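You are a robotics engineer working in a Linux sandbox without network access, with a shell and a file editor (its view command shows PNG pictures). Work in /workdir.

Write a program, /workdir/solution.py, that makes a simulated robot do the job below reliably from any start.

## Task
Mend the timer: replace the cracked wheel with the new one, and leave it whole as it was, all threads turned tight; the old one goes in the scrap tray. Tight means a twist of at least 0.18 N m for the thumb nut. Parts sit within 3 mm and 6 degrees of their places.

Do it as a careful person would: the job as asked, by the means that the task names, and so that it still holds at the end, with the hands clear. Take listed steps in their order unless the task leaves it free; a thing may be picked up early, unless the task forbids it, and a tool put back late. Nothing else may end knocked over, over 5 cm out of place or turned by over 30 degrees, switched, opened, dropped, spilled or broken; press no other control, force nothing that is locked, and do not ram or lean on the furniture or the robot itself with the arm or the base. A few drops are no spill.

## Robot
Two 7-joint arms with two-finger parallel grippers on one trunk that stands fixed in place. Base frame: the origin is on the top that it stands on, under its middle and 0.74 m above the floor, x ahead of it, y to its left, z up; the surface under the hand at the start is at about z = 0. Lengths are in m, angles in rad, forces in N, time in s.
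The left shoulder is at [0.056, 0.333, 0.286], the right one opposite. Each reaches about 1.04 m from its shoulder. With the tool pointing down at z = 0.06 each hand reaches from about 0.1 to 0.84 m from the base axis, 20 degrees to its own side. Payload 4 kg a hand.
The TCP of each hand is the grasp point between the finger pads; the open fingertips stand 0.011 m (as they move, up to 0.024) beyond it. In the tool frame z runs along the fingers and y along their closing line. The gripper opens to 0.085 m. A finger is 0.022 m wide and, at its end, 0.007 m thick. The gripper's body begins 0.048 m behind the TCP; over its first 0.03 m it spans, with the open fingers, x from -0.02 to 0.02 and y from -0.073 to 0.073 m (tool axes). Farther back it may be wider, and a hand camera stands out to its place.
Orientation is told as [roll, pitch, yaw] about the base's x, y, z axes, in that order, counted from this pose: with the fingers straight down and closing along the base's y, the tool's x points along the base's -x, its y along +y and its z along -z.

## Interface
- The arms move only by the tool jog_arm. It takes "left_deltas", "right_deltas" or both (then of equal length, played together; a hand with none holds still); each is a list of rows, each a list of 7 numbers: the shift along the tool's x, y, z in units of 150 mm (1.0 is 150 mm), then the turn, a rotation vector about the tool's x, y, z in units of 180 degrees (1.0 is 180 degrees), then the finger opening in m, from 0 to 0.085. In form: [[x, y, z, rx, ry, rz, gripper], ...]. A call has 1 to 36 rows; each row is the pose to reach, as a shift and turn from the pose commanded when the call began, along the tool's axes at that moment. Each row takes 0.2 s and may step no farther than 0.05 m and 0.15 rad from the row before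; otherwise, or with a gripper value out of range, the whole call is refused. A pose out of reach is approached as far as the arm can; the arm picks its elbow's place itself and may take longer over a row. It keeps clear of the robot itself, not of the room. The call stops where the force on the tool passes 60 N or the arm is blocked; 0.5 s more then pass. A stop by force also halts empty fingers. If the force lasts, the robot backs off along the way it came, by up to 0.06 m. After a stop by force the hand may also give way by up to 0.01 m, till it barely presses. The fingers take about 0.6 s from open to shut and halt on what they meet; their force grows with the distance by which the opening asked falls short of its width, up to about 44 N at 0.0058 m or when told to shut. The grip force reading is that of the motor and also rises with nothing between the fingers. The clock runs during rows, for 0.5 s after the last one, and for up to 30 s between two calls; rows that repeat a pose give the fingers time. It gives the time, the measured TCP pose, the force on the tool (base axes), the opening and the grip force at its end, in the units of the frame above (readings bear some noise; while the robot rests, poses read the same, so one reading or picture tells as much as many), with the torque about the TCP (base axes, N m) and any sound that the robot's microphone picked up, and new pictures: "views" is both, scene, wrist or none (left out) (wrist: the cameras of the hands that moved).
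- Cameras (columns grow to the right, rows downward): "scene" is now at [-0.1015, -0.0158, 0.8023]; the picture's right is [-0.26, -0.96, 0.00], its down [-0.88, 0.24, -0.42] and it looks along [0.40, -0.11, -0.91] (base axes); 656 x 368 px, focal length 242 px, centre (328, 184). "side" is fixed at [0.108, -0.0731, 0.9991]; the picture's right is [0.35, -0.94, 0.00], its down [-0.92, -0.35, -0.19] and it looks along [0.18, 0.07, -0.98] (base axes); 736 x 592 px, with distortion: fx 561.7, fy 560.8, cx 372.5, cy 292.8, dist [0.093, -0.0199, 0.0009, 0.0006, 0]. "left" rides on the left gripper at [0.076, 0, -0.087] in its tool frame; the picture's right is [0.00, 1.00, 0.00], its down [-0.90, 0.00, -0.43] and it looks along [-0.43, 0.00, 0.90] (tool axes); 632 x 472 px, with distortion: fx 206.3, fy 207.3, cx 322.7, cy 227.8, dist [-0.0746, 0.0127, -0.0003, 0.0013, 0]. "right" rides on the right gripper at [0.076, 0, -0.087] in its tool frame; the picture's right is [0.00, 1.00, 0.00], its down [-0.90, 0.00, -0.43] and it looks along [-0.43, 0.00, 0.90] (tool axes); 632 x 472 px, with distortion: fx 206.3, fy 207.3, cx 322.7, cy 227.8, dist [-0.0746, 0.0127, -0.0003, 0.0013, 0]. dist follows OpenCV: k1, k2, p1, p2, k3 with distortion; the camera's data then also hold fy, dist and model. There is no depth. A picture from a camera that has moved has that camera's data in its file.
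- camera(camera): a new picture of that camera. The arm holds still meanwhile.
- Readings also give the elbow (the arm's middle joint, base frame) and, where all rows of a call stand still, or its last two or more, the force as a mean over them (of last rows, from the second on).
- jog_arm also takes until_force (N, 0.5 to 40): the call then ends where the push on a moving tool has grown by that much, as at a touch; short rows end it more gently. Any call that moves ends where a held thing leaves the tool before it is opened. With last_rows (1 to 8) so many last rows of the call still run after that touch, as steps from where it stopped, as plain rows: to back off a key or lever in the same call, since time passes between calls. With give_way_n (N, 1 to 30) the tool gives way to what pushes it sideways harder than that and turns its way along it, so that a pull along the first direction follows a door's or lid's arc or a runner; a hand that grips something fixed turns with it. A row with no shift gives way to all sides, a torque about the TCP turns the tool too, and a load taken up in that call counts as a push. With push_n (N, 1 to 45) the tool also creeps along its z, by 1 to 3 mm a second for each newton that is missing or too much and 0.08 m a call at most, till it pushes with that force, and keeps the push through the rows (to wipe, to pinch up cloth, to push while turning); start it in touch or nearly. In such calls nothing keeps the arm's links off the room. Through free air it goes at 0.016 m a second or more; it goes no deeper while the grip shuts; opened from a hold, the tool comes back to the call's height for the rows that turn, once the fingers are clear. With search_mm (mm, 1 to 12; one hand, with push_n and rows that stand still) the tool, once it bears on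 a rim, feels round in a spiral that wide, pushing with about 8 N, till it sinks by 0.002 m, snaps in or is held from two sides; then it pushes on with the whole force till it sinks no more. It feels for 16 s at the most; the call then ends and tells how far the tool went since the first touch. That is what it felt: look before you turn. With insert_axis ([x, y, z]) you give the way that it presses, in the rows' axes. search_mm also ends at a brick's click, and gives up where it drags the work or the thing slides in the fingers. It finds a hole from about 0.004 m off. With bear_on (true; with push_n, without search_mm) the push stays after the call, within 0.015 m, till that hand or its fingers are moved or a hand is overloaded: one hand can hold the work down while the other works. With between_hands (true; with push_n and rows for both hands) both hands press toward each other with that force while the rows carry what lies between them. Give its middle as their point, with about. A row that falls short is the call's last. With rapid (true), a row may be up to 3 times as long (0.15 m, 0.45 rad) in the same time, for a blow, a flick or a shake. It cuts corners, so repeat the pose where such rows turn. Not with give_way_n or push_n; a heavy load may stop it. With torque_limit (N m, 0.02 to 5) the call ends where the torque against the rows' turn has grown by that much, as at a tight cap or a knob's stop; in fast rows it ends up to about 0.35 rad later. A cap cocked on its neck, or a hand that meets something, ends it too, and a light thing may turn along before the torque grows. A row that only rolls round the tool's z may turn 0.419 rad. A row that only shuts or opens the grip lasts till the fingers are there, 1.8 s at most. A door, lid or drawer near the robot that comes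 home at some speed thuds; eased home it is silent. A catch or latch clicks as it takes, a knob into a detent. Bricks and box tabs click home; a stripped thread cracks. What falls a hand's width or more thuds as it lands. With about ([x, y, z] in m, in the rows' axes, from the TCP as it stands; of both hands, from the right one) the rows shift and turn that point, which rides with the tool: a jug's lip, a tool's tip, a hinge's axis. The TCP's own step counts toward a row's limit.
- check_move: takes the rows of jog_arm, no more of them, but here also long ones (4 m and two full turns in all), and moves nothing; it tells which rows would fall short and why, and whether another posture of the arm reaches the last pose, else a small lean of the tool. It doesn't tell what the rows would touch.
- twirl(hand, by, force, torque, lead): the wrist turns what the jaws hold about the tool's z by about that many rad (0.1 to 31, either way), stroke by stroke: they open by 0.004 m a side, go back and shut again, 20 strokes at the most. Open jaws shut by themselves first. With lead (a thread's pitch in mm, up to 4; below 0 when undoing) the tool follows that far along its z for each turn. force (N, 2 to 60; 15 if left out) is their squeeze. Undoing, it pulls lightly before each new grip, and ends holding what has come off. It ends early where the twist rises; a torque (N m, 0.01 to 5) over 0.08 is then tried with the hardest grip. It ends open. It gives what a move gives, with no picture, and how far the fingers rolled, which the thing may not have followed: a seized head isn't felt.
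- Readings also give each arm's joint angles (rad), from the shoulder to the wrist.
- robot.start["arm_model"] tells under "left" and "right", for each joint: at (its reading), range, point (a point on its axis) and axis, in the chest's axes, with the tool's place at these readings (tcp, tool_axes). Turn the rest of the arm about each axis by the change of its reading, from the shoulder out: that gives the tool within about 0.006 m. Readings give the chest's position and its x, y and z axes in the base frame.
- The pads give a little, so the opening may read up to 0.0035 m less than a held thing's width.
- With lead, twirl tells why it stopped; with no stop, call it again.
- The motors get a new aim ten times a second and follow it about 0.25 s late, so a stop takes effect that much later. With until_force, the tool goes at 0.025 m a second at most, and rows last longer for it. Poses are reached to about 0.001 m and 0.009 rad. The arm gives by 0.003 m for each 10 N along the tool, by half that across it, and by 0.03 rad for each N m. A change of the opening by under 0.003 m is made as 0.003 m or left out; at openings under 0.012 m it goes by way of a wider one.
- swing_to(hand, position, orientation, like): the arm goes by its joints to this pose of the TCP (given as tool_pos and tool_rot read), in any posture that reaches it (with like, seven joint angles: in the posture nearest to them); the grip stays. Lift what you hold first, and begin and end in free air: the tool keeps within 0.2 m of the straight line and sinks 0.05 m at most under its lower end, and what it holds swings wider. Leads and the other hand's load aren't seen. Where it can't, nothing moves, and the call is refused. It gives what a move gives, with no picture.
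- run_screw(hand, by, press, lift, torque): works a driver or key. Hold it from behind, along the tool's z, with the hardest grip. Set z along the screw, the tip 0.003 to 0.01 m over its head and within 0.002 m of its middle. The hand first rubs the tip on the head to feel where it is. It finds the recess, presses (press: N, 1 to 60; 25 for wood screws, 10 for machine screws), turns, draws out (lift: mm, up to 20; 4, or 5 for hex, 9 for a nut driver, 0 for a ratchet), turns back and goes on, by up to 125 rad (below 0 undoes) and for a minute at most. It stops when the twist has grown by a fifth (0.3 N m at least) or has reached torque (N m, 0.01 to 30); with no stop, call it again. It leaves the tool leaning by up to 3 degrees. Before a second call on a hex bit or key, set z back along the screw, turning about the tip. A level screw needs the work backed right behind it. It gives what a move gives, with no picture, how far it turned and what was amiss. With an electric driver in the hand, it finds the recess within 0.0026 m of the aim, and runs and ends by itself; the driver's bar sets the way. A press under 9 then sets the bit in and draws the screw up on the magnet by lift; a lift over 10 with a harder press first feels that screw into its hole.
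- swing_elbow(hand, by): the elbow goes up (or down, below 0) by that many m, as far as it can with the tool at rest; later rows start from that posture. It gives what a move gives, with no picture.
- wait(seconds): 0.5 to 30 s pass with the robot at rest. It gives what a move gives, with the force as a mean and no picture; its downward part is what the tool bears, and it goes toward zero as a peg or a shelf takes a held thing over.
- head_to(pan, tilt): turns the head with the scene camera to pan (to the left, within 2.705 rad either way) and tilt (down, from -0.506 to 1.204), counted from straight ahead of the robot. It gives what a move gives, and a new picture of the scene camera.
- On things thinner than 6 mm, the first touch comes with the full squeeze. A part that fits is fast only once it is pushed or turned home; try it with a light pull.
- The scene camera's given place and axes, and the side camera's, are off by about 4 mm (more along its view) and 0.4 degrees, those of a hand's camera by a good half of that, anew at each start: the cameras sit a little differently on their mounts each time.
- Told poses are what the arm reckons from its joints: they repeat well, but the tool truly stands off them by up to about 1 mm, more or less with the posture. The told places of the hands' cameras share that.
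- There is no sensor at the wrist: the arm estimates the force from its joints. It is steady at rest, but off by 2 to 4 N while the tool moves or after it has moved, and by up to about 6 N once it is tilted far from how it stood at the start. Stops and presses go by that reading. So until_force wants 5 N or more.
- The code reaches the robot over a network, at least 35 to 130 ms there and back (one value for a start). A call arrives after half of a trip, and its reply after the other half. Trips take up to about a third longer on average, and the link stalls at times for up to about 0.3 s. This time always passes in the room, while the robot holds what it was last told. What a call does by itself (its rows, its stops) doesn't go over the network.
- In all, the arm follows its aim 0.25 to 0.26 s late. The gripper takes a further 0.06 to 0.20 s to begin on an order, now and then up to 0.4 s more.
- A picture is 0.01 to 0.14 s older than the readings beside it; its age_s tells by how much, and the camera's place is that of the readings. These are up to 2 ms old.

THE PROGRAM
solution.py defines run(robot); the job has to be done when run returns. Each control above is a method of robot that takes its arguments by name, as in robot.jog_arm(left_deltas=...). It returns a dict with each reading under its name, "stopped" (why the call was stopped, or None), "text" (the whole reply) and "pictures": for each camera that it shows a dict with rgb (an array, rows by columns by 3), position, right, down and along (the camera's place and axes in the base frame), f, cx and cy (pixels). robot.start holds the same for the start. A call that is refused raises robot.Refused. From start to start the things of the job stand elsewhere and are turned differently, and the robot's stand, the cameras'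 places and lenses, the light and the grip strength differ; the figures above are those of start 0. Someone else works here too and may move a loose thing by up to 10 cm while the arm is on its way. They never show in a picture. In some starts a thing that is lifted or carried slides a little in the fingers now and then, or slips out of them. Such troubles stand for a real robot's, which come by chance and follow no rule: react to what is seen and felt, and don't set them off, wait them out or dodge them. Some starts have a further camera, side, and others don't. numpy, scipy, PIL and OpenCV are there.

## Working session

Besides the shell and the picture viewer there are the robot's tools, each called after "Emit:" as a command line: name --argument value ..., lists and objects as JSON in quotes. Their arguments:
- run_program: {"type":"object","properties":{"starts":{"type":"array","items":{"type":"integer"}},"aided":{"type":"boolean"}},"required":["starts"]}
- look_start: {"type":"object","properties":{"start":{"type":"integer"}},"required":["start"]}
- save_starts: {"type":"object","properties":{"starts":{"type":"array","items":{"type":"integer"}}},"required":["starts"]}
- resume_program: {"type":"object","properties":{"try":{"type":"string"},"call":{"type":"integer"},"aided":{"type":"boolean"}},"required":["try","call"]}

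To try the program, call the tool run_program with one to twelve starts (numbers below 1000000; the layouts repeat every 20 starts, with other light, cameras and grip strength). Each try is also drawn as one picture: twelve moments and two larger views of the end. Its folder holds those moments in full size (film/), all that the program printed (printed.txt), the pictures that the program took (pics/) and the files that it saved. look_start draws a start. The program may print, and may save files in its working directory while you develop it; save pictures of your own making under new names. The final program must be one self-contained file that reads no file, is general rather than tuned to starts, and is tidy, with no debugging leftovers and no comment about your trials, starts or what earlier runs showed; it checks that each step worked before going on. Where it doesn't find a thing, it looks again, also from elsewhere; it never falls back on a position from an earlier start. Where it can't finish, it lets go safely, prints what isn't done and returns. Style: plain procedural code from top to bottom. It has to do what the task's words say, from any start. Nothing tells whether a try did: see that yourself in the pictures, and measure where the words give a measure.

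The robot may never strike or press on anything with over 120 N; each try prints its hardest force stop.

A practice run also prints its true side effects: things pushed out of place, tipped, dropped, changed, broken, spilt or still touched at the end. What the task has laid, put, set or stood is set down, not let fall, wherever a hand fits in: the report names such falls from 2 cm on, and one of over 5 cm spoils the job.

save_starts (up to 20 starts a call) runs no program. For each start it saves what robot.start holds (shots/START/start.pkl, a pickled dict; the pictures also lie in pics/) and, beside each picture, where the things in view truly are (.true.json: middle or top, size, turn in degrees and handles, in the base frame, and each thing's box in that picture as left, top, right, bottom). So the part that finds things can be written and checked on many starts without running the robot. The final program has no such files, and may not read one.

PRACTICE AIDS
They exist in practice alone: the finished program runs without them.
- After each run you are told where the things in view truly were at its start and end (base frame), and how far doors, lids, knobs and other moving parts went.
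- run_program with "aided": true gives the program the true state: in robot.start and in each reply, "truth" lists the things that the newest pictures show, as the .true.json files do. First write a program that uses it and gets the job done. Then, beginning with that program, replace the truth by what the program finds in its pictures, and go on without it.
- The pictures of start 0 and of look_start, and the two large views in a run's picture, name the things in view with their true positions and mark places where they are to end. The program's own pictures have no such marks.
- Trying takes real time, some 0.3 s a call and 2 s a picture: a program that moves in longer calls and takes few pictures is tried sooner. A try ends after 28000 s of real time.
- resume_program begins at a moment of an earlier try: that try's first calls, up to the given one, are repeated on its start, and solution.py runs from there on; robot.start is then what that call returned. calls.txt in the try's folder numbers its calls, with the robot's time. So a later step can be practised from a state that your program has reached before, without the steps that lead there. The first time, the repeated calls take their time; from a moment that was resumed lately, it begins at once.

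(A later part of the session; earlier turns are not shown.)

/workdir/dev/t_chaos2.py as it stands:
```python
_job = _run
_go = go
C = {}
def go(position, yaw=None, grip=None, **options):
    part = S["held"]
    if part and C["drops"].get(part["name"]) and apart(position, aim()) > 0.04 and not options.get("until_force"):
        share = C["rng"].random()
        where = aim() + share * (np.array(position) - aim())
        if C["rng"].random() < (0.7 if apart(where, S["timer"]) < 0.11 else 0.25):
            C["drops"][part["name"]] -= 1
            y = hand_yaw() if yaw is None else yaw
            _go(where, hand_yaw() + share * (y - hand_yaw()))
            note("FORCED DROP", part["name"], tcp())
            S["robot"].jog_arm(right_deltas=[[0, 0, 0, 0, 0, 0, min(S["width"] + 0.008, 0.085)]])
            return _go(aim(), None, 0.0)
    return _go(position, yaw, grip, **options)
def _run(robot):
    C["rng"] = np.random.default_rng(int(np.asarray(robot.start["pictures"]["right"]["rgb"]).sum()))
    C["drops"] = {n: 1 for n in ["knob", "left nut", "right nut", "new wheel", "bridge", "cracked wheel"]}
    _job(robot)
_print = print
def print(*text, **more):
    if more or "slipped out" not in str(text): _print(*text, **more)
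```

Emit:
run_program --starts '[120,121,122,123,124,125,126,127,128,136,137]'

```text
start 120: the program ran to its end; ended at 946 s after 435 calls; force stops 0; side effects: none; picture: runs/032_start120/film.png
truly, at the start (base frame, m): timer bridge middle [0.24, 0.1, 0.05], turned -90.0 degrees; ratchet gear middle [0.24, 0.145, 0.037], turned -90.0 degrees; new wheel middle [0.372, -0.067, 0.007], turned 174.0 degrees; timer gear middle [0.24, 0.053, 0.037], turned -90.0 degrees; thumb nut middle [0.24, 0.18, 0.061], turned -90.0 degrees; thumb nut middle [0.24, 0.02, 0.061], turned -90.0 degrees; winding knob middle [0.24, 0.1, 0.066], turned -90.0 degrees; cracked wheel middle [0.24, 0.1, 0.037], turned -90.0 degrees; meter scrap top [0.27, -0.23, 0.004], turned -90.0 degrees; leaflet middle [0.586, 0.009, 0.133], turned -87.0 degrees; scrap tray middle [0.27, -0.23, 0.015], turned -90.0 degrees; token timer chassis middle [0.24, 0.1, 0.034], turned -90.0 degrees; porch mug middle [0.6, -0.45, 0.048], turned 50.0 degrees
truly, at the end (base frame, m): timer bridge middle [0.241, 0.1, 0.05], turned -89.0 degrees; ratchet gear middle [0.24, 0.145, 0.037], turned -90.0 degrees; new wheel middle [0.241, 0.1, 0.037], turned 90.0 degrees; timer gear middle [0.241, 0.053, 0.037], turned -90.0 degrees; thumb nut middle [0.24, 0.18, 0.061], turned 133.0 degrees; thumb nut middle [0.241, 0.02, 0.061], turned 133.0 degrees; winding knob middle [0.24, 0.1, 0.066], turned -96.0 degrees; cracked wheel middle [0.269, -0.231, 0.011], turned 0.0 degrees; meter scrap top [0.27, -0.23, 0.004], turned -90.0 degrees; leaflet middle [0.586, 0.009, 0.133], turned -87.0 degrees; scrap tray middle [0.27, -0.23, 0.015], turned -90.0 degrees; repairs book middle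 [0.6, 0.62, 0.007], turned -10.0 degrees; token timer chassis middle [0.24, 0.1, 0.034], turned -90.0 degrees
fit the new wheel: the fingers did not close on the new wheel
The timer is mended.

start 121: the program ran to its end; ended at 945 s after 429 calls; force stops 0; side effects: none; picture: runs/032_start121/film.png
truly, at the start (base frame, m): timer bridge middle [0.29, 0.1, 0.05], turned -90.0 degrees; ratchet gear middle [0.29, 0.145, 0.037], turned -90.0 degrees; new wheel middle [0.274, -0.071, 0.007], turned 118.0 degrees; timer gear middle [0.29, 0.053, 0.037], turned -90.0 degrees; thumb nut middle [0.29, 0.18, 0.061], turned -90.0 degrees; thumb nut middle [0.29, 0.02, 0.061], turned -90.0 degrees; winding knob middle [0.29, 0.1, 0.066], turned -90.0 degrees; cracked wheel middle [0.29, 0.1, 0.037], turned -90.0 degrees; meter scrap top [0.32, -0.23, 0.004], turned -90.0 degrees; leaflet middle [0.521, 0.178, 0.133], turned -84.0 degrees; scrap tray middle [0.32, -0.23, 0.015], turned -90.0 degrees; token timer chassis middle [0.29, 0.1, 0.034], turned -90.0 degrees
truly, at the end (base frame, m): timer bridge middle [0.291, 0.1, 0.05], turned -90.0 degrees; ratchet gear middle [0.291, 0.145, 0.037], turned -90.0 degrees; new wheel middle [0.291, 0.1, 0.037], turned 90.0 degrees; timer gear middle [0.291, 0.053, 0.037], turned -90.0 degrees; thumb nut middle [0.291, 0.18, 0.061], turned -97.0 degrees; thumb nut middle [0.291, 0.02, 0.061], turned 134.0 degrees; winding knob middle [0.291, 0.1, 0.066], turned -90.0 degrees; cracked wheel middle [0.322, -0.23, 0.011], turned -5.0 degrees; meter scrap top [0.32, -0.23, 0.004], turned -90.0 degrees; scrap tray middle [0.32, -0.23, 0.015], turned -90.0 degrees; leaflet middle [0.521, 0.178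, 0.133], turned -84.0 degrees; token timer chassis middle [0.291, 0.1, 0.034], turned -90.0 degrees; repairs book middle [0.65, 0.62, 0.007], turned -10.0 degrees
The timer is mended.

start 122: the program ran to its end; ended at 868 s after 409 calls; force stops 0; side effects: none; picture: runs/032_start122/film.png
truly, at the start (base frame, m): timer bridge middle [0.29, 0.1, 0.05], turned -90.0 degrees; ratchet gear middle [0.29, 0.145, 0.037], turned -90.0 degrees; new wheel middle [0.275, -0.1, 0.007], turned -89.0 degrees; timer gear middle [0.29, 0.053, 0.037], turned -90.0 degrees; thumb nut middle [0.29, 0.18, 0.061], turned -90.0 degrees; thumb nut middle [0.29, 0.02, 0.061], turned -90.0 degrees; winding knob middle [0.29, 0.1, 0.066], turned -90.0 degrees; cracked wheel middle [0.29, 0.1, 0.037], turned -90.0 degrees; meter scrap top [0.32, -0.23, 0.004], turned -90.0 degrees; leaflet middle [0.552, 0.04, 0.133], turned -102.0 degrees; token timer chassis middle [0.29, 0.1, 0.034], turned -90.0 degrees; scrap tray middle [0.32, -0.23, 0.015], turned -90.0 degrees
truly, at the end (base frame, m): timer bridge middle [0.292, 0.099, 0.05], turned -90.0 degrees; ratchet gear middle [0.291, 0.144, 0.037], turned -90.0 degrees; new wheel middle [0.291, 0.099, 0.037], turned -90.0 degrees; timer gear middle [0.291, 0.052, 0.037], turned -90.0 degrees; thumb nut middle [0.291, 0.179, 0.061], turned 145.0 degrees; thumb nut middle [0.291, 0.019, 0.061], turned 128.0 degrees; winding knob middle [0.291, 0.099, 0.066], turned -90.0 degrees; cracked wheel middle [0.321, -0.231, 0.011], turned 0.0 degrees; meter scrap top [0.32, -0.23, 0.004], turned -90.0 degrees; leaflet middle [0.552, 0.04, 0.133], turned -102.0 degrees; scrap tray middle [0.32, -0.23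, 0.015], turned -90.0 degrees; token timer chassis middle [0.291, 0.099, 0.034], turned -90.0 degrees; repairs book middle [0.65, 0.62, 0.007], turned -10.0 degrees
The timer is mended.

start 123: the program ran to its end; ended at 945 s after 432 calls; force stops 0; side effects: none; picture: runs/032_start123/film.png
truly, at the start (base frame, m): timer bridge middle [0.29, 0.1, 0.05], turned -90.0 degrees; ratchet gear middle [0.29, 0.145, 0.037], turned -90.0 degrees; new wheel middle [0.202, -0.06, 0.007], turned 115.0 degrees; timer gear middle [0.29, 0.053, 0.037], turned -90.0 degrees; thumb nut middle [0.29, 0.18, 0.061], turned -90.0 degrees; thumb nut middle [0.29, 0.02, 0.061], turned -90.0 degrees; winding knob middle [0.29, 0.1, 0.066], turned -90.0 degrees; cracked wheel middle [0.29, 0.1, 0.037], turned -90.0 degrees; meter scrap top [0.32, -0.23, 0.004], turned -90.0 degrees; leaflet middle [0.558, 0.199, 0.133], turned -80.0 degrees; scrap tray middle [0.32, -0.23, 0.015], turned -90.0 degrees; token timer chassis middle [0.29, 0.1, 0.034], turned -90.0 degrees
truly, at the end (base frame, m): timer bridge middle [0.291, 0.1, 0.05], turned -91.0 degrees; ratchet gear middle [0.29, 0.145, 0.037], turned -90.0 degrees; new wheel middle [0.29, 0.101, 0.037], turned 90.0 degrees; timer gear middle [0.29, 0.053, 0.037], turned -90.0 degrees; thumb nut middle [0.291, 0.18, 0.061], turned 132.0 degrees; thumb nut middle [0.29, 0.021, 0.061], turned 152.0 degrees; winding knob middle [0.29, 0.101, 0.066], turned -91.0 degrees; cracked wheel middle [0.323, -0.227, 0.011], turned 1.0 degrees; meter scrap top [0.32, -0.23, 0.004], turned -90.0 degrees; scrap tray middle [0.32, -0.23, 0.015], turned -90.0 degrees; token timer chassis middle [0.29,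 0.101, 0.034], turned -90.0 degrees; repairs book middle [0.65, 0.62, 0.007], turned -10.0 degrees; leaflet middle [0.558, 0.199, 0.133], turned -80.0 degrees
fit the new wheel: the fingers did not close on the new wheel
The timer is mended.

start 124: the program ran to its end; ended at 929 s after 417 calls; force stops 0; side effects: none; picture: runs/032_start124/film.png
truly, at the start (base frame, m): timer bridge middle [0.29, 0.15, 0.05], turned -90.0 degrees; ratchet gear middle [0.29, 0.195, 0.037], turned -90.0 degrees; new wheel middle [0.214, -0.055, 0.007], turned 167.0 degrees; timer gear middle [0.29, 0.103, 0.037], turned -90.0 degrees; thumb nut middle [0.29, 0.23, 0.061], turned -90.0 degrees; thumb nut middle [0.29, 0.07, 0.061], turned -90.0 degrees; winding knob middle [0.29, 0.15, 0.066], turned -90.0 degrees; cracked wheel middle [0.29, 0.15, 0.037], turned -90.0 degrees; meter scrap top [0.383, -0.088, 0.004], turned 96.0 degrees; leaflet middle [0.64, 0.035, 0.133], turned -89.0 degrees; scrap tray middle [0.383, -0.088, 0.015], turned 96.0 degrees; token timer chassis middle [0.29, 0.15, 0.034], turned -90.0 degrees; repairs book middle [0.65, 0.67, 0.007], turned -10.0 degrees
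truly, at the end (base frame, m): timer bridge middle [0.289, 0.151, 0.05], turned -90.0 degrees; ratchet gear middle [0.29, 0.195, 0.037], turned -90.0 degrees; new wheel middle [0.289, 0.15, 0.037], turned 91.0 degrees; timer gear middle [0.29, 0.103, 0.037], turned -90.0 degrees; thumb nut middle [0.29, 0.23, 0.061], turned 133.0 degrees; thumb nut middle [0.289, 0.07, 0.061], turned 121.0 degrees; winding knob middle [0.29, 0.15, 0.066], turned -91.0 degrees; cracked wheel middle [0.383, -0.087, 0.011], turned 6.0 degrees; meter scrap top [0.383, -0.088, 0.004], turned 96.0 degrees; scrap tray middle [0.383, -0.088, 0.015], turned 96.0 degrees; leaflet middle [0.64, 0.035, 0.133], turned -89.0 degrees; porch mug middle [0.65, -0.4, 0.048], turned 50.0 degrees; repairs book middle [0.65, 0.67, 0.007], turned -10.0 degrees
The timer is mended.

start 125: the program ran to its end; ended at 900 s after 413 calls; force stops 0; side effects: none; picture: runs/032_start125/film.png
truly, at the start (base frame, m): timer bridge middle [0.24, 0.05, 0.05], turned -90.0 degrees; ratchet gear middle [0.24, 0.095, 0.037], turned -90.0 degrees; new wheel middle [0.111, -0.076, 0.007], turned 106.0 degrees; timer gear middle [0.24, 0.003, 0.037], turned -90.0 degrees; thumb nut middle [0.24, 0.13, 0.061], turned -90.0 degrees; thumb nut middle [0.24, -0.03, 0.061], turned -90.0 degrees; winding knob middle [0.24, 0.05, 0.066], turned -90.0 degrees; cracked wheel middle [0.24, 0.05, 0.037], turned -90.0 degrees; meter scrap top [0.324, -0.177, 0.004], turned -155.0 degrees; leaflet middle [0.558, 0.027, 0.133], turned -83.0 degrees; scrap tray middle [0.324, -0.177, 0.015], turned -155.0 degrees; token timer chassis middle [0.24, 0.05, 0.034], turned -90.0 degrees
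truly, at the end (base frame, m): timer bridge middle [0.239, 0.049, 0.05], turned -90.0 degrees; ratchet gear middle [0.24, 0.094, 0.037], turned -90.0 degrees; new wheel middle [0.239, 0.049, 0.037], turned -89.0 degrees; timer gear middle [0.24, 0.002, 0.037], turned -90.0 degrees; thumb nut middle [0.24, 0.129, 0.061], turned 132.0 degrees; thumb nut middle [0.24, -0.031, 0.061], turned 133.0 degrees; winding knob middle [0.24, 0.049, 0.066], turned -90.0 degrees; cracked wheel middle [0.323, -0.177, 0.011], turned -65.0 degrees; meter scrap top [0.324, -0.177, 0.004], turned -155.0 degrees; leaflet middle [0.558, 0.027, 0.133], turned -83.0 degrees; scrap tray middle [0.324, -0.177, 0.015], turned -155.0 degrees; repairs book middle [0.6, 0.57, 0.007], turned -10.0 degrees; token timer chassis middle [0.24, 0.049, 0.034], turned -90.0 degrees
The timer is mended.

start 126: the program ran to its end; ended at 931 s after 416 calls; force stops 0; side effects: none; picture: runs/032_start126/film.png
truly, at the start (base frame, m): timer bridge middle [0.24, 0.1, 0.05], turned -90.0 degrees; ratchet gear middle [0.24, 0.145, 0.037], turned -90.0 degrees; new wheel middle [0.121, 0.054, 0.007], turned 138.0 degrees; timer gear middle [0.24, 0.053, 0.037], turned -90.0 degrees; thumb nut middle [0.24, 0.18, 0.061], turned -90.0 degrees; thumb nut middle [0.24, 0.02, 0.061], turned -90.0 degrees; winding knob middle [0.24, 0.1, 0.066], turned -90.0 degrees; cracked wheel middle [0.24, 0.1, 0.037], turned -90.0 degrees; meter scrap top [0.185, -0.172, 0.004], turned -8.0 degrees; leaflet middle [0.472, 0.018, 0.133], turned -84.0 degrees; token timer chassis middle [0.24, 0.1, 0.034], turned -90.0 degrees; repairs book middle [0.6, 0.62, 0.007], turned -10.0 degrees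; scrap tray middle [0.185, -0.172, 0.015], turned -8.0 degrees
truly, at the end (base frame, m): timer bridge middle [0.242, 0.1, 0.05], turned -91.0 degrees; ratchet gear middle [0.241, 0.145, 0.037], turned -90.0 degrees; new wheel middle [0.242, 0.1, 0.037], turned 88.0 degrees; timer gear middle [0.241, 0.053, 0.037], turned -90.0 degrees; thumb nut middle [0.242, 0.18, 0.061], turned 133.0 degrees; thumb nut middle [0.241, 0.02, 0.061], turned 165.0 degrees; winding knob middle [0.241, 0.1, 0.066], turned -90.0 degrees; cracked wheel middle [0.184, -0.174, 0.011], turned -100.0 degrees; meter scrap top [0.185, -0.172, 0.004], turned -8.0 degrees; leaflet middle [0.472, 0.018, 0.133], turned -84.0 degrees; scrap tray middle [0.185, -0.172, 0.015], turned -8.0 degrees; repairs book middle [0.6, 0.62, 0.007], turned -10.0 degrees; token timer chassis middle [0.241, 0.1, 0.034], turned -90.0 degrees
The timer is mended.

start 127: the program ran to its end; ended at 1364 s after 566 calls; force stops 0; side effects: none; picture: runs/032_start127/film.png
truly, at the start (base frame, m): timer bridge middle [0.29, 0.1, 0.05], turned -90.0 degrees; ratchet gear middle [0.29, 0.145, 0.037], turned -90.0 degrees; new wheel middle [0.409, 0.114, 0.007], turned -4.0 degrees; timer gear middle [0.29, 0.053, 0.037], turned -90.0 degrees; thumb nut middle [0.29, 0.18, 0.061], turned -90.0 degrees; thumb nut middle [0.29, 0.02, 0.061], turned -90.0 degrees; winding knob middle [0.29, 0.1, 0.066], turned -90.0 degrees; cracked wheel middle [0.29, 0.1, 0.037], turned -90.0 degrees; meter scrap top [0.214, -0.12, 0.004], turned 162.0 degrees; leaflet middle [0.623, 0.073, 0.133], turned -87.0 degrees; token timer chassis middle [0.29, 0.1, 0.034], turned -90.0 degrees;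 scrap tray middle [0.214, -0.12, 0.015], turned 162.0 degrees; repairs book middle [0.65, 0.62, 0.007], turned -10.0 degrees
truly, at the end (base frame, m): timer bridge middle [0.289, 0.1, 0.05], turned -91.0 degrees; ratchet gear middle [0.29, 0.144, 0.037], turned -90.0 degrees; new wheel middle [0.289, 0.099, 0.037], turned -91.0 degrees; timer gear middle [0.289, 0.052, 0.037], turned -90.0 degrees; thumb nut middle [0.29, 0.18, 0.061], turned -21.0 degrees; thumb nut middle [0.289, 0.02, 0.061], turned 133.0 degrees; winding knob middle [0.289, 0.1, 0.066], turned -90.0 degrees; cracked wheel middle [0.213, -0.12, 0.011], turned -103.0 degrees; meter scrap top [0.214, -0.12, 0.004], turned 162.0 degrees; scrap tray middle [0.214, -0.12, 0.015], turned 162.0 degrees; leaflet middle [0.623, 0.073, 0.133], turned -87.0 degrees; token timer chassis middle [0.289, 0.1, 0.034], turned -90.0 degrees; repairs book middle [0.65, 0.62, 0.007], turned -10.0 degrees
screw the left nut on: the left nut slipped out of the fingers
screw the left nut on: the left nut slipped out of the fingers
screw the left nut on: the left nut takes no hold on the thread, as when it is upside down
The timer is mended.

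start 128: the program ran to its end; ended at 986 s after 436 calls; force stops 0; side effects: none; picture: runs/032_start128/film.png
truly, at the start (base frame, m): timer bridge middle [0.29, 0.1, 0.05], turned -90.0 degrees; ratchet gear middle [0.29, 0.145, 0.037], turned -90.0 degrees; new wheel middle [0.158, -0.143, 0.007], turned 127.0 degrees; timer gear middle [0.29, 0.053, 0.037], turned -90.0 degrees; thumb nut middle [0.29, 0.18, 0.061], turned -90.0 degrees; thumb nut middle [0.29, 0.02, 0.061], turned -90.0 degrees; winding knob middle [0.29, 0.1, 0.066], turned -90.0 degrees; cracked wheel middle [0.29, 0.1, 0.037], turned -90.0 degrees; meter scrap top [0.349, -0.134, 0.004], turned 165.0 degrees; leaflet middle [0.514, 0.171, 0.133], turned -96.0 degrees; token timer chassis middle [0.29, 0.1, 0.034], turned -90.0 degrees; scrap tray middle [0.349, -0.134, 0.015], turned 165.0 degrees
truly, at the end (base frame, m): timer bridge middle [0.29, 0.1, 0.05], turned -90.0 degrees; ratchet gear middle [0.29, 0.145, 0.037], turned -90.0 degrees; new wheel middle [0.29, 0.1, 0.037], turned -90.0 degrees; timer gear middle [0.29, 0.053, 0.037], turned -90.0 degrees; thumb nut middle [0.29, 0.18, 0.061], turned 141.0 degrees; thumb nut middle [0.29, 0.02, 0.061], turned -159.0 degrees; winding knob middle [0.29, 0.1, 0.066], turned -90.0 degrees; cracked wheel middle [0.347, -0.134, 0.011], turned -105.0 degrees; meter scrap top [0.349, -0.134, 0.004], turned 165.0 degrees; scrap tray middle [0.349, -0.134, 0.015], turned 165.0 degrees; leaflet middle [0.514, 0.171, 0.133], turned -96.0 degrees; token timer chassis middle [0.29, 0.1, 0.034], turned -90.0 degrees; repairs book middle [0.65, 0.62, 0.007], turned -10.0 degrees
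The timer is mended.

start 136: the program ran to its end; ended at 922 s after 429 calls; force stops 0; side effects: none; picture: runs/032_start136/film.png
truly, at the start (base frame, m): timer bridge middle [0.19, 0.1, 0.05], turned -90.0 degrees; ratchet gear middle [0.19, 0.145, 0.037], turned -90.0 degrees; new wheel middle [0.257, -0.088, 0.007], turned 93.0 degrees; timer gear middle [0.19, 0.053, 0.037], turned -90.0 degrees; thumb nut middle [0.19, 0.18, 0.061], turned -90.0 degrees; thumb nut middle [0.19, 0.02, 0.061], turned -90.0 degrees; winding knob middle [0.19, 0.1, 0.066], turned -90.0 degrees; cracked wheel middle [0.19, 0.1, 0.037], turned -90.0 degrees; meter scrap top [0.13, -0.142, 0.004], turned -149.0 degrees; leaflet middle [0.447, 0.069, 0.133], turned -105.0 degrees; scrap tray middle [0.13, -0.142, 0.015], turned -149.0 degrees; token timer chassis middle [0.19, 0.1, 0.034], turned -90.0 degrees
truly, at the end (base frame, m): timer bridge middle [0.188, 0.1, 0.05], turned -90.0 degrees; ratchet gear middle [0.189, 0.145, 0.037], turned -90.0 degrees; new wheel middle [0.188, 0.1, 0.037], turned 90.0 degrees; timer gear middle [0.189, 0.053, 0.037], turned -90.0 degrees; thumb nut middle [0.189, 0.18, 0.061], turned 175.0 degrees; thumb nut middle [0.189, 0.02, 0.061], turned 135.0 degrees; winding knob middle [0.189, 0.1, 0.066], turned -90.0 degrees; cracked wheel middle [0.131, -0.145, 0.011], turned -61.0 degrees; meter scrap top [0.13, -0.142, 0.004], turned -149.0 degrees; leaflet middle [0.447, 0.069, 0.133], turned -105.0 degrees; repairs book middle [0.55, 0.62, 0.007], turned -10.0 degrees; scrap tray middle [0.13, -0.142, 0.015], turned -149.0 degrees; porch mug middle [0.55, -0.45, 0.048], turned 50.0 degrees
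fit the new wheel: the fingers did not close on the new wheel
The timer is mended.

start 137: the program ran to its end; ended at 917 s after 415 calls; force stops 0; side effects: none; picture: runs/032_start137/film.png
truly, at the start (base frame, m): timer bridge middle [0.29, 0.1, 0.05], turned -90.0 degrees; ratchet gear middle [0.29, 0.145, 0.037], turned -90.0 degrees; new wheel middle [0.356, -0.103, 0.007], turned 35.0 degrees; timer gear middle [0.29, 0.053, 0.037], turned -90.0 degrees; thumb nut middle [0.29, 0.18, 0.061], turned -90.0 degrees; thumb nut middle [0.29, 0.02, 0.061], turned -90.0 degrees; winding knob middle [0.29, 0.1, 0.066], turned -90.0 degrees; cracked wheel middle [0.29, 0.1, 0.037], turned -90.0 degrees; meter scrap top [0.32, -0.23, 0.004], turned -90.0 degrees; scrap tray middle [0.32, -0.23, 0.015], turned -90.0 degrees; leaflet middle [0.608, 0.028, 0.133], turned -74.0 degrees; token timer chassis middle [0.29, 0.1, 0.034], turned -90.0 degrees; porch mug middle [0.65, -0.45, 0.048], turned 50.0 degrees
truly, at the end (base frame, m): timer bridge middle [0.292, 0.099, 0.05], turned -90.0 degrees; ratchet gear middle [0.291, 0.144, 0.037], turned -90.0 degrees; new wheel middle [0.292, 0.099, 0.037], turned 89.0 degrees; timer gear middle [0.291, 0.052, 0.037], turned -90.0 degrees; thumb nut middle [0.291, 0.179, 0.061], turned 155.0 degrees; thumb nut middle [0.291, 0.019, 0.061], turned 127.0 degrees; winding knob middle [0.291, 0.099, 0.066], turned -90.0 degrees; cracked wheel middle [0.319, -0.23, 0.011], turned 0.0 degrees; meter scrap top [0.32, -0.23, 0.004], turned -90.0 degrees; scrap tray middle [0.32, -0.23, 0.015], turned -90.0 degrees; leaflet middle [0.608, 0.028, 0.133], turned -74.0 degrees; token timer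 chassis middle [0.291, 0.099, 0.034], turned -90.0 degrees; repairs book middle [0.65, 0.62, 0.007], turned -10.0 degrees
The timer is mended.
```

```bash
cd /workdir && cmp solution.py dev/final_v3.py && cmp solution.py runs/032_start127/solution.py && cat runs/032_start120/printed.txt && cat > /tmp/wh.py <<'E'
import sys, glob, json, numpy as np
from PIL import Image
G={}
exec(open('/workdir/solution.py').read(),G)
G['S']['failures']=0
def load(p):
    j=json.load(open(p[:-4]+'.json'))
    d={k:(np.array(v) if isinstance(v,list) else v) for k,v in j.items()}
    d['rgb']=np.array(Image.open(p).convert('RGB'))
    return G['with_colours'](d)
W=dict(G['WHEEL'],colour='orange')
for s in (120,123,136):
    print('start',s); last=None
    for p in sorted(glob.glob(f'/workdir/runs/032_start{s}/pics/*_right.png')):
        n=int(p.split('/')[-1][:3])
        if n>300: break
        pic=load(p)
        for name,part,z in (('wheel',W,0.007),):
            b=[x for x in G['patches'](pic,part,z) if x['on_table']]
            if b and n>190: print(' ',n,np.round(b[0]['at'][:2],3),end=';')
    print()
E
python /tmp/wh.py
```

```text
fit the new wheel: the fingers did not close on the new wheel
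The timer is mended.
start 120
  195 [ 0.369 -0.066];  197 [ 0.37  -0.066];  208 [ 0.369 -0.065];  217 [ 0.369 -0.065];  219 [ 0.369 -0.067];  221 [ 0.37  -0.066];  224 [ 0.375 -0.068];  226 [ 0.372 -0.063];  238 [ 0.405 -0.145];  240 [ 0.406 -0.143];  244 [ 0.41  -0.145];  246 [ 0.406 -0.141];
start 123
  192 [ 0.202 -0.057];  194 [ 0.203 -0.053];  216 [ 0.202 -0.057];  218 [ 0.202 -0.057];  221 [ 0.202 -0.061];  224 [ 0.203 -0.057];  236 [ 0.133 -0.068];  238 [ 0.134 -0.068];  242 [ 0.134 -0.072];  245 [ 0.134 -0.067];
start 136
  191 [ 0.251 -0.088];  193 [ 0.254 -0.091];  213 [ 0.254 -0.087];  215 [ 0.251 -0.088];  217 [ 0.256 -0.086];  220 [ 0.257 -0.088];  222 [ 0.259 -0.086];  234 [ 0.263 -0.173];  236 [ 0.266 -0.172];  240 [ 0.268 -0.174];  242 [ 0.266 -0.17 ];  264 [ 0.076 -0.119];
```

View /workdir/runs/032_start127/film.png

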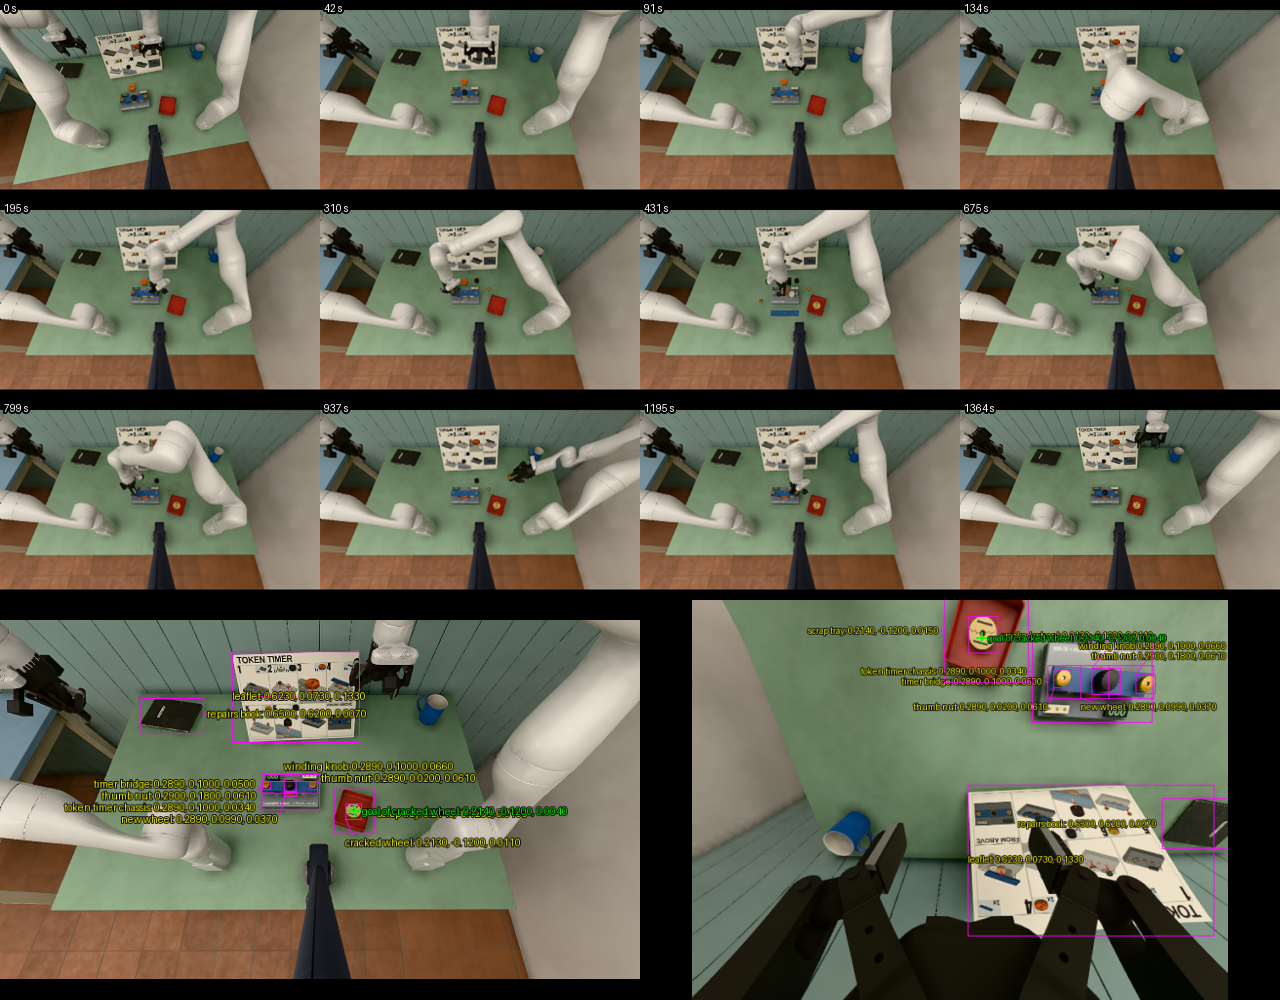

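View /workdir/runs/032_start120/film.png

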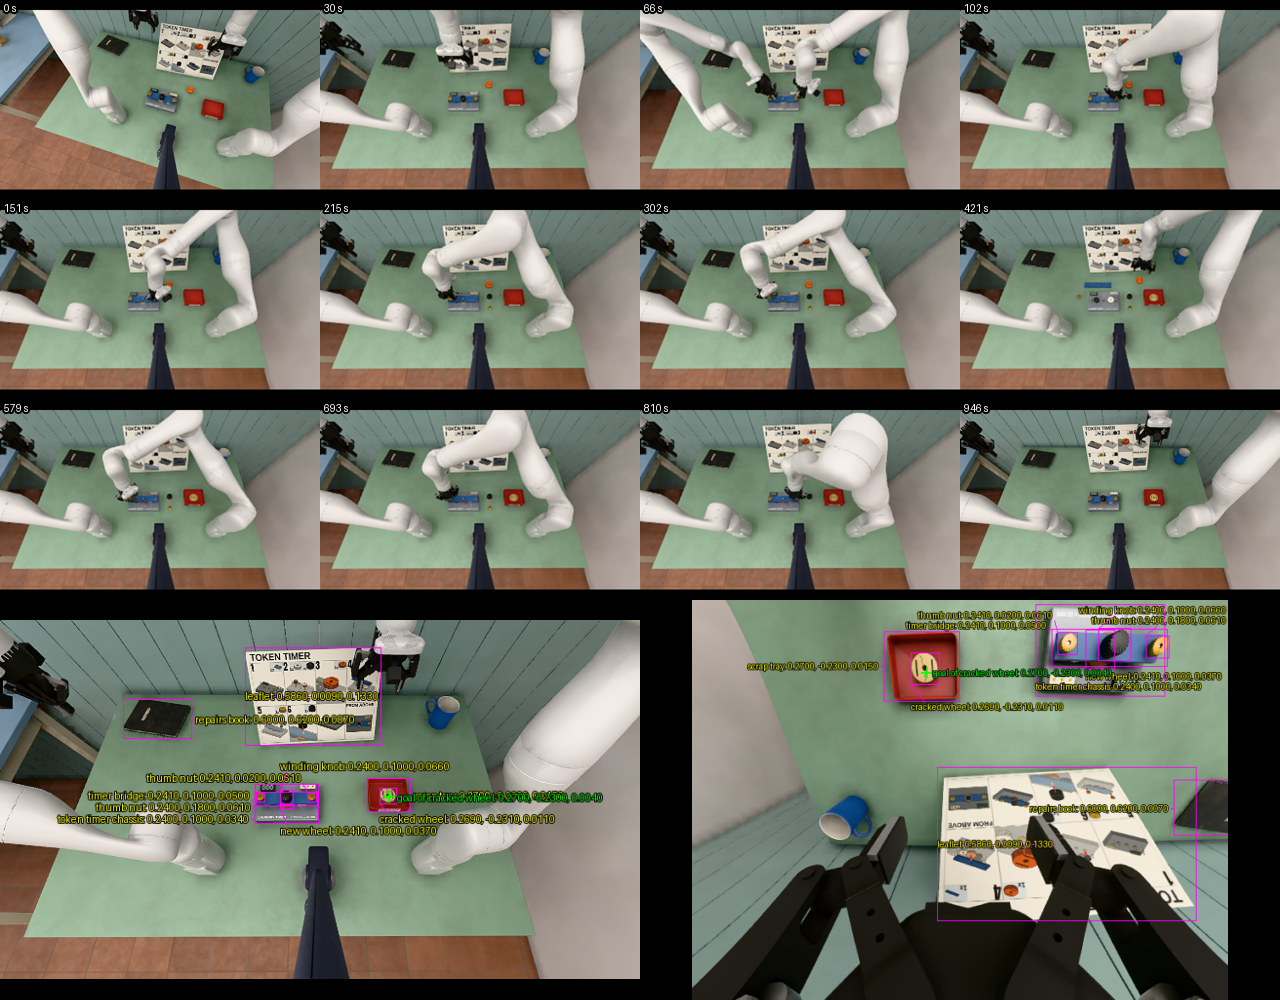

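```bash
cd /workdir && dev/build dev/t_chaos2.py
```

```text
1564 solution.py
```

Emit:
run_program --starts '[62,72,73,74,76,77]' --aided true

```text
start 62: the program ran to its end; ended at 968 s after 548 calls; force stops 0; side effects: none; picture: runs/033_start62/film.png
truly, at the start (base frame, m): timer bridge middle [0.29, 0.1, 0.05], turned -90.0 degrees; new wheel middle [0.275, -0.1, 0.007], turned -89.0 degrees; timer gear middle [0.29, 0.053, 0.037], turned -90.0 degrees; thumb nut middle [0.29, 0.18, 0.061], turned -90.0 degrees; thumb nut middle [0.29, 0.02, 0.061], turned -90.0 degrees; winding knob middle [0.29, 0.1, 0.066], turned -90.0 degrees; cracked wheel middle [0.29, 0.1, 0.037], turned -90.0 degrees; meter scrap top [0.32, -0.23, 0.004], turned -90.0 degrees; leaflet middle [0.552, 0.04, 0.133], turned -102.0 degrees; scrap tray middle [0.32, -0.23, 0.015], turned -90.0 degrees; token timer chassis middle [0.29, 0.1, 0.034], turned -90.0 degrees
truly, at the end (base frame, m): timer bridge middle [0.244, 0.104, 0.046], turned -88.0 degrees; ratchet gear middle [0.29, 0.144, 0.037], turned -90.0 degrees; new wheel middle [0.274, -0.103, 0.007], turned -87.0 degrees; timer gear middle [0.291, 0.052, 0.037], turned -90.0 degrees; thumb nut middle [0.25, 0.27, 0.007], turned 109.0 degrees; thumb nut middle [0.359, -0.07, 0.007], turned 109.0 degrees; winding knob middle [0.189, -0.06, 0.011], turned -8.0 degrees; cracked wheel middle [0.291, 0.099, 0.037], turned -91.0 degrees; meter scrap top [0.32, -0.23, 0.004], turned -90.0 degrees; leaflet middle [0.552, 0.04, 0.133], turned -102.0 degrees; scrap tray middle [0.32, -0.23, 0.015], turned -90.0 degrees; token timer chassis middle [0.29, 0.099, 0.034], turned -90.0 degrees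; repairs book middle [0.65, 0.62, 0.007], turned -10.0 degrees
take the knob off: the knob is not where it was seen
take the knob off: the knob is not where it was seen
take the knob off: the knob is not where it was seen
take the knob off: the knob is not where it was seen
take the bridge off: the bridge is not where it was seen
take the bridge off: the bridge is not where it was seen
take the bridge off: the bridge is not where it was seen
take the bridge off: the bridge is not where it was seen
take the bridge off: the bridge is not where it was seen
take the bridge off: the bridge is not where it was seen
take the bridge off: the bridge is not where it was seen
take the bridge off: the bridge is not where it was seen
Not done: take the bridge off; put the cracked wheel in the scrap tray; fit the new wheel; fit the bridge; screw the left nut on; screw the right nut on; press the knob on; slide the timer back

start 72: the program ran to its end; ended at 1611 s after 778 calls; force stops 0; side effects: none; picture: runs/033_start72/film.png
truly, at the start (base frame, m): timer bridge middle [0.24, 0.05, 0.05], turned -90.0 degrees; ratchet gear middle [0.24, 0.095, 0.037], turned -90.0 degrees; new wheel middle [0.376, 0.038, 0.007], turned 94.0 degrees; timer gear middle [0.24, 0.003, 0.037], turned -90.0 degrees; thumb nut middle [0.24, 0.13, 0.061], turned -90.0 degrees; thumb nut middle [0.24, -0.03, 0.061], turned -90.0 degrees; winding knob middle [0.24, 0.05, 0.066], turned -90.0 degrees; cracked wheel middle [0.24, 0.05, 0.037], turned -90.0 degrees; meter scrap top [0.177, -0.137, 0.004], turned 179.0 degrees; leaflet middle [0.525, 0.079, 0.133], turned -89.0 degrees; token timer chassis middle [0.24, 0.05, 0.034], turned -90.0 degrees; scrap tray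 middle [0.177, -0.137, 0.015], turned 179.0 degrees
truly, at the end (base frame, m): timer bridge middle [0.241, 0.049, 0.05], turned -90.0 degrees; ratchet gear middle [0.24, 0.093, 0.037], turned -90.0 degrees; new wheel middle [0.241, 0.049, 0.037], turned 90.0 degrees; timer gear middle [0.24, 0.002, 0.037], turned -86.0 degrees; thumb nut middle [0.24, 0.129, 0.061], turned 39.0 degrees; thumb nut middle [0.24, -0.031, 0.061], turned -108.0 degrees; winding knob middle [0.24, 0.049, 0.066], turned 142.0 degrees; cracked wheel middle [0.175, -0.145, 0.011], turned -96.0 degrees; meter scrap top [0.176, -0.143, 0.004], turned 175.0 degrees; leaflet middle [0.525, 0.079, 0.133], turned -89.0 degrees; scrap tray middle [0.176, -0.143, 0.015], turned 175.0 degrees; repairs book middle [0.6, 0.57, 0.007], turned -10.0 degrees; token timer chassis middle [0.24, 0.049, 0.034], turned -90.0 degrees
take the knob off: the knob is not where it was seen
screw the right nut on: the right nut takes no hold on the thread, as when it is upside down
The timer is mended.

start 73: the program ran to its end; ended at 1219 s after 613 calls; force stops 0; side effects: none; picture: runs/033_start73/film.png
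truly, at the start (base frame, m): timer bridge middle [0.24, 0.15, 0.05], turned -90.0 degrees; ratchet gear middle [0.24, 0.195, 0.037], turned -90.0 degrees; new wheel middle [0.275, -0.056, 0.007], turned 73.0 degrees; timer gear middle [0.24, 0.103, 0.037], turned -90.0 degrees; thumb nut middle [0.24, 0.23, 0.061], turned -90.0 degrees; thumb nut middle [0.24, 0.07, 0.061], turned -90.0 degrees; winding knob middle [0.24, 0.15, 0.066], turned -90.0 degrees; cracked wheel middle [0.24, 0.15, 0.037], turned -90.0 degrees; meter scrap top [0.27, -0.18, 0.004], turned -90.0 degrees; leaflet middle [0.51, 0.068, 0.133], turned -99.0 degrees; scrap tray middle [0.27, -0.18, 0.015], turned -90.0 degrees; token timer chassis middle [0.24, 0.15, 0.034], turned -90.0 degrees
truly, at the end (base frame, m): timer bridge middle [0.24, 0.15, 0.05], turned -90.0 degrees; ratchet gear middle [0.239, 0.194, 0.037], turned -90.0 degrees; new wheel middle [0.24, 0.149, 0.037], turned 89.0 degrees; timer gear middle [0.239, 0.102, 0.037], turned -91.0 degrees; thumb nut middle [0.24, 0.229, 0.061], turned 163.0 degrees; thumb nut middle [0.239, 0.069, 0.061], turned -48.0 degrees; winding knob middle [0.24, 0.149, 0.066], turned -90.0 degrees; cracked wheel middle [0.268, -0.178, 0.011], turned 163.0 degrees; meter scrap top [0.269, -0.178, 0.004], turned -90.0 degrees; leaflet middle [0.51, 0.068, 0.133], turned -99.0 degrees; scrap tray middle [0.269, -0.178, 0.015], turned -90.0 degrees; repairs book middle [0.6, 0.67, 0.007], turned -10.0 degrees; porch mug middle [0.6, -0.4, 0.048], turned 50.0 degrees
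take the bridge off: the fingers did not close on the bridge
screw the right nut on: the fingers did not close on the right nut
The timer is mended.

start 74: the program ran to its end; ended at 780 s after 434 calls; force stops 0; side effects: none; picture: runs/033_start74/film.png
truly, at the start (base frame, m): timer bridge middle [0.29, 0.1, 0.05], turned -90.0 degrees; new wheel middle [0.327, -0.085, 0.007], turned 128.0 degrees; timer gear middle [0.29, 0.053, 0.037], turned -90.0 degrees; thumb nut middle [0.29, 0.18, 0.061], turned -90.0 degrees; thumb nut middle [0.29, 0.02, 0.061], turned -90.0 degrees; winding knob middle [0.29, 0.1, 0.066], turned -90.0 degrees; cracked wheel middle [0.29, 0.1, 0.037], turned -90.0 degrees; meter scrap top [0.32, -0.23, 0.004], turned -90.0 degrees; leaflet middle [0.533, 0.026, 0.133], turned -91.0 degrees; scrap tray middle [0.32, -0.23, 0.015], turned -90.0 degrees; token timer chassis middle [0.29, 0.1, 0.034], turned -90.0 degrees
truly, at the end (base frame, m): timer bridge middle [0.246, 0.1, 0.046], turned -87.0 degrees; ratchet gear middle [0.29, 0.144, 0.037], turned -90.0 degrees; new wheel middle [0.327, -0.085, 0.007], turned 128.0 degrees; timer gear middle [0.29, 0.052, 0.037], turned -90.0 degrees; thumb nut middle [0.25, 0.27, 0.007], turned 108.0 degrees; thumb nut middle [0.16, -0.08, 0.007], turned 109.0 degrees; winding knob middle [0.231, -0.06, 0.011], turned -64.0 degrees; cracked wheel middle [0.29, 0.099, 0.037], turned -93.0 degrees; meter scrap top [0.32, -0.23, 0.004], turned -90.0 degrees; leaflet middle [0.533, 0.026, 0.133], turned -91.0 degrees; scrap tray middle [0.32, -0.23, 0.015], turned -90.0 degrees; token timer chassis middle [0.29, 0.099, 0.034], turned -90.0 degrees; repairs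 book middle [0.65, 0.62, 0.007], turned -10.0 degrees
take the knob off: the knob is not where it was seen
take the knob off: the knob is not where it was seen
take the bridge off: the right arm was stopped: stopped in row 1 (right hand): the held thing left the tool; the commanded pose is now the measured one
take the bridge off: the bridge is not where it was seen
take the bridge off: the bridge is not where it was seen
take the bridge off: the bridge is not where it was seen
take the bridge off: the bridge is not where it was seen
take the bridge off: the bridge is not where it was seen
take the bridge off: the bridge is not where it was seen
take the bridge off: the bridge is not where it was seen
take the bridge off: the bridge is not where it was seen
Not done: take the bridge off; put the cracked wheel in the scrap tray; fit the new wheel; fit the bridge; screw the left nut on; screw the right nut on; press the knob on; slide the timer back

start 76: the program ran to its end; ended at 848 s after 464 calls; force stops 0; side effects: none; picture: runs/033_start76/film.png
truly, at the start (base frame, m): timer bridge middle [0.19, 0.1, 0.05], turned -90.0 degrees; ratchet gear middle [0.19, 0.145, 0.037], turned -90.0 degrees; new wheel middle [0.257, -0.088, 0.007], turned 93.0 degrees; timer gear middle [0.19, 0.053, 0.037], turned -90.0 degrees; thumb nut middle [0.19, 0.18, 0.061], turned -90.0 degrees; thumb nut middle [0.19, 0.02, 0.061], turned -90.0 degrees; winding knob middle [0.19, 0.1, 0.066], turned -90.0 degrees; cracked wheel middle [0.19, 0.1, 0.037], turned -90.0 degrees; meter scrap top [0.13, -0.142, 0.004], turned -149.0 degrees; leaflet middle [0.447, 0.069, 0.133], turned -105.0 degrees; token timer chassis middle [0.19, 0.1, 0.034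], turned -90.0 degrees; scrap tray middle [0.13, -0.142, 0.015], turned -149.0 degrees; repairs book middle [0.55, 0.62, 0.007], turned -10.0 degrees
truly, at the end (base frame, m): timer bridge middle [0.19, 0.1, 0.05], turned -90.0 degrees; ratchet gear middle [0.19, 0.145, 0.037], turned -90.0 degrees; new wheel middle [0.257, -0.088, 0.007], turned 93.0 degrees; timer gear middle [0.19, 0.053, 0.037], turned -90.0 degrees; thumb nut middle [0.19, 0.18, 0.061], turned -90.0 degrees; thumb nut middle [0.19, 0.02, 0.061], turned -90.0 degrees; winding knob middle [0.299, 0.103, 0.011], turned -159.0 degrees; cracked wheel middle [0.19, 0.1, 0.037], turned -90.0 degrees; meter scrap top [0.13, -0.142, 0.004], turned -149.0 degrees; leaflet middle [0.468, 0.082, 0.133], turned -107.0 degrees; repairs book middle [0.55, 0.62, 0.007], turned -10.0 degrees; scrap tray middle [0.13, -0.142, 0.015], turned -149.0 degrees; porch mug middle [0.55, -0.45, 0.048], turned 50.0 degrees
take the knob off: something lies where the knob was to go
take the knob off: something lies where the knob was to go
take the knob off: the right arm does not reach
take the knob off: something lies where the knob was to go
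take the knob off: something lies where the knob was to go
take the knob off: something lies where the knob was to go
take the knob off: something lies where the knob was to go
take the knob off: something lies where the knob was to go
take the knob off: something lies where the knob was to go
Not done: take the knob off; take the right nut off; take the left nut off; take the bridge off; put the cracked wheel in the scrap tray; fit the new wheel; fit the bridge; screw the left nut on; screw the right nut on; press the knob on; slide the timer back

start 77: the program ran to its end; ended at 2609 s after 1165 calls; force stops 0; side effects: none; picture: runs/033_start77/film.png
truly, at the start (base frame, m): timer bridge middle [0.29, 0.1, 0.05], turned -90.0 degrees; ratchet gear middle [0.29, 0.145, 0.037], turned -90.0 degrees; new wheel middle [0.356, -0.103, 0.007], turned 35.0 degrees; timer gear middle [0.29, 0.053, 0.037], turned -90.0 degrees; thumb nut middle [0.29, 0.18, 0.061], turned -90.0 degrees; thumb nut middle [0.29, 0.02, 0.061], turned -90.0 degrees; winding knob middle [0.29, 0.1, 0.066], turned -90.0 degrees; cracked wheel middle [0.29, 0.1, 0.037], turned -90.0 degrees; meter scrap top [0.32, -0.23, 0.004], turned -90.0 degrees; leaflet middle [0.608, 0.028, 0.133], turned -74.0 degrees; scrap tray middle [0.32, -0.23, 0.015], turned -90.0 degrees; token timer chassis middle [0.29, 0.1, 0.034], turned -90.0 degrees
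truly, at the end (base frame, m): timer bridge middle [0.293, 0.1, 0.05], turned -91.0 degrees; ratchet gear middle [0.292, 0.144, 0.037], turned -84.0 degrees; new wheel middle [0.292, 0.099, 0.037], turned -87.0 degrees; timer gear middle [0.292, 0.052, 0.037], turned -90.0 degrees; thumb nut middle [0.293, 0.179, 0.061], turned -81.0 degrees; thumb nut middle [0.292, 0.019, 0.061], turned -170.0 degrees; winding knob middle [0.293, 0.099, 0.066], turned 36.0 degrees; cracked wheel middle [0.32, -0.229, 0.011], turned 125.0 degrees; meter scrap top [0.32, -0.23, 0.004], turned -90.0 degrees; scrap tray middle [0.32, -0.23, 0.015], turned -90.0 degrees; leaflet middle [0.608, 0.028, 0.133], turned -74.0 degrees; token timer chassis middle [0.293, 0.099, 0.034], turned -90.0 degrees; repairs book middle [0.65, 0.62, 0.007], turned -10.0 degrees
put the cracked wheel in the scrap tray: the cracked wheel is not in sight
put the cracked wheel in the scrap tray: the cracked wheel is not in sight
put the cracked wheel in the scrap tray: the cracked wheel is not in sight
put the cracked wheel in the scrap tray: the cracked wheel is not in sight
put the cracked wheel in the scrap tray: the cracked wheel is not in sight
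screw the left nut on: the left nut takes no hold on the thread, as when it is upside down
screw the left nut on: the left nut takes no hold on the thread, as when it is upside down
The timer is mended.
```

```bash
cd /workdir && cp dev/final_v3.py solution.py
```

```text
(no output)
```

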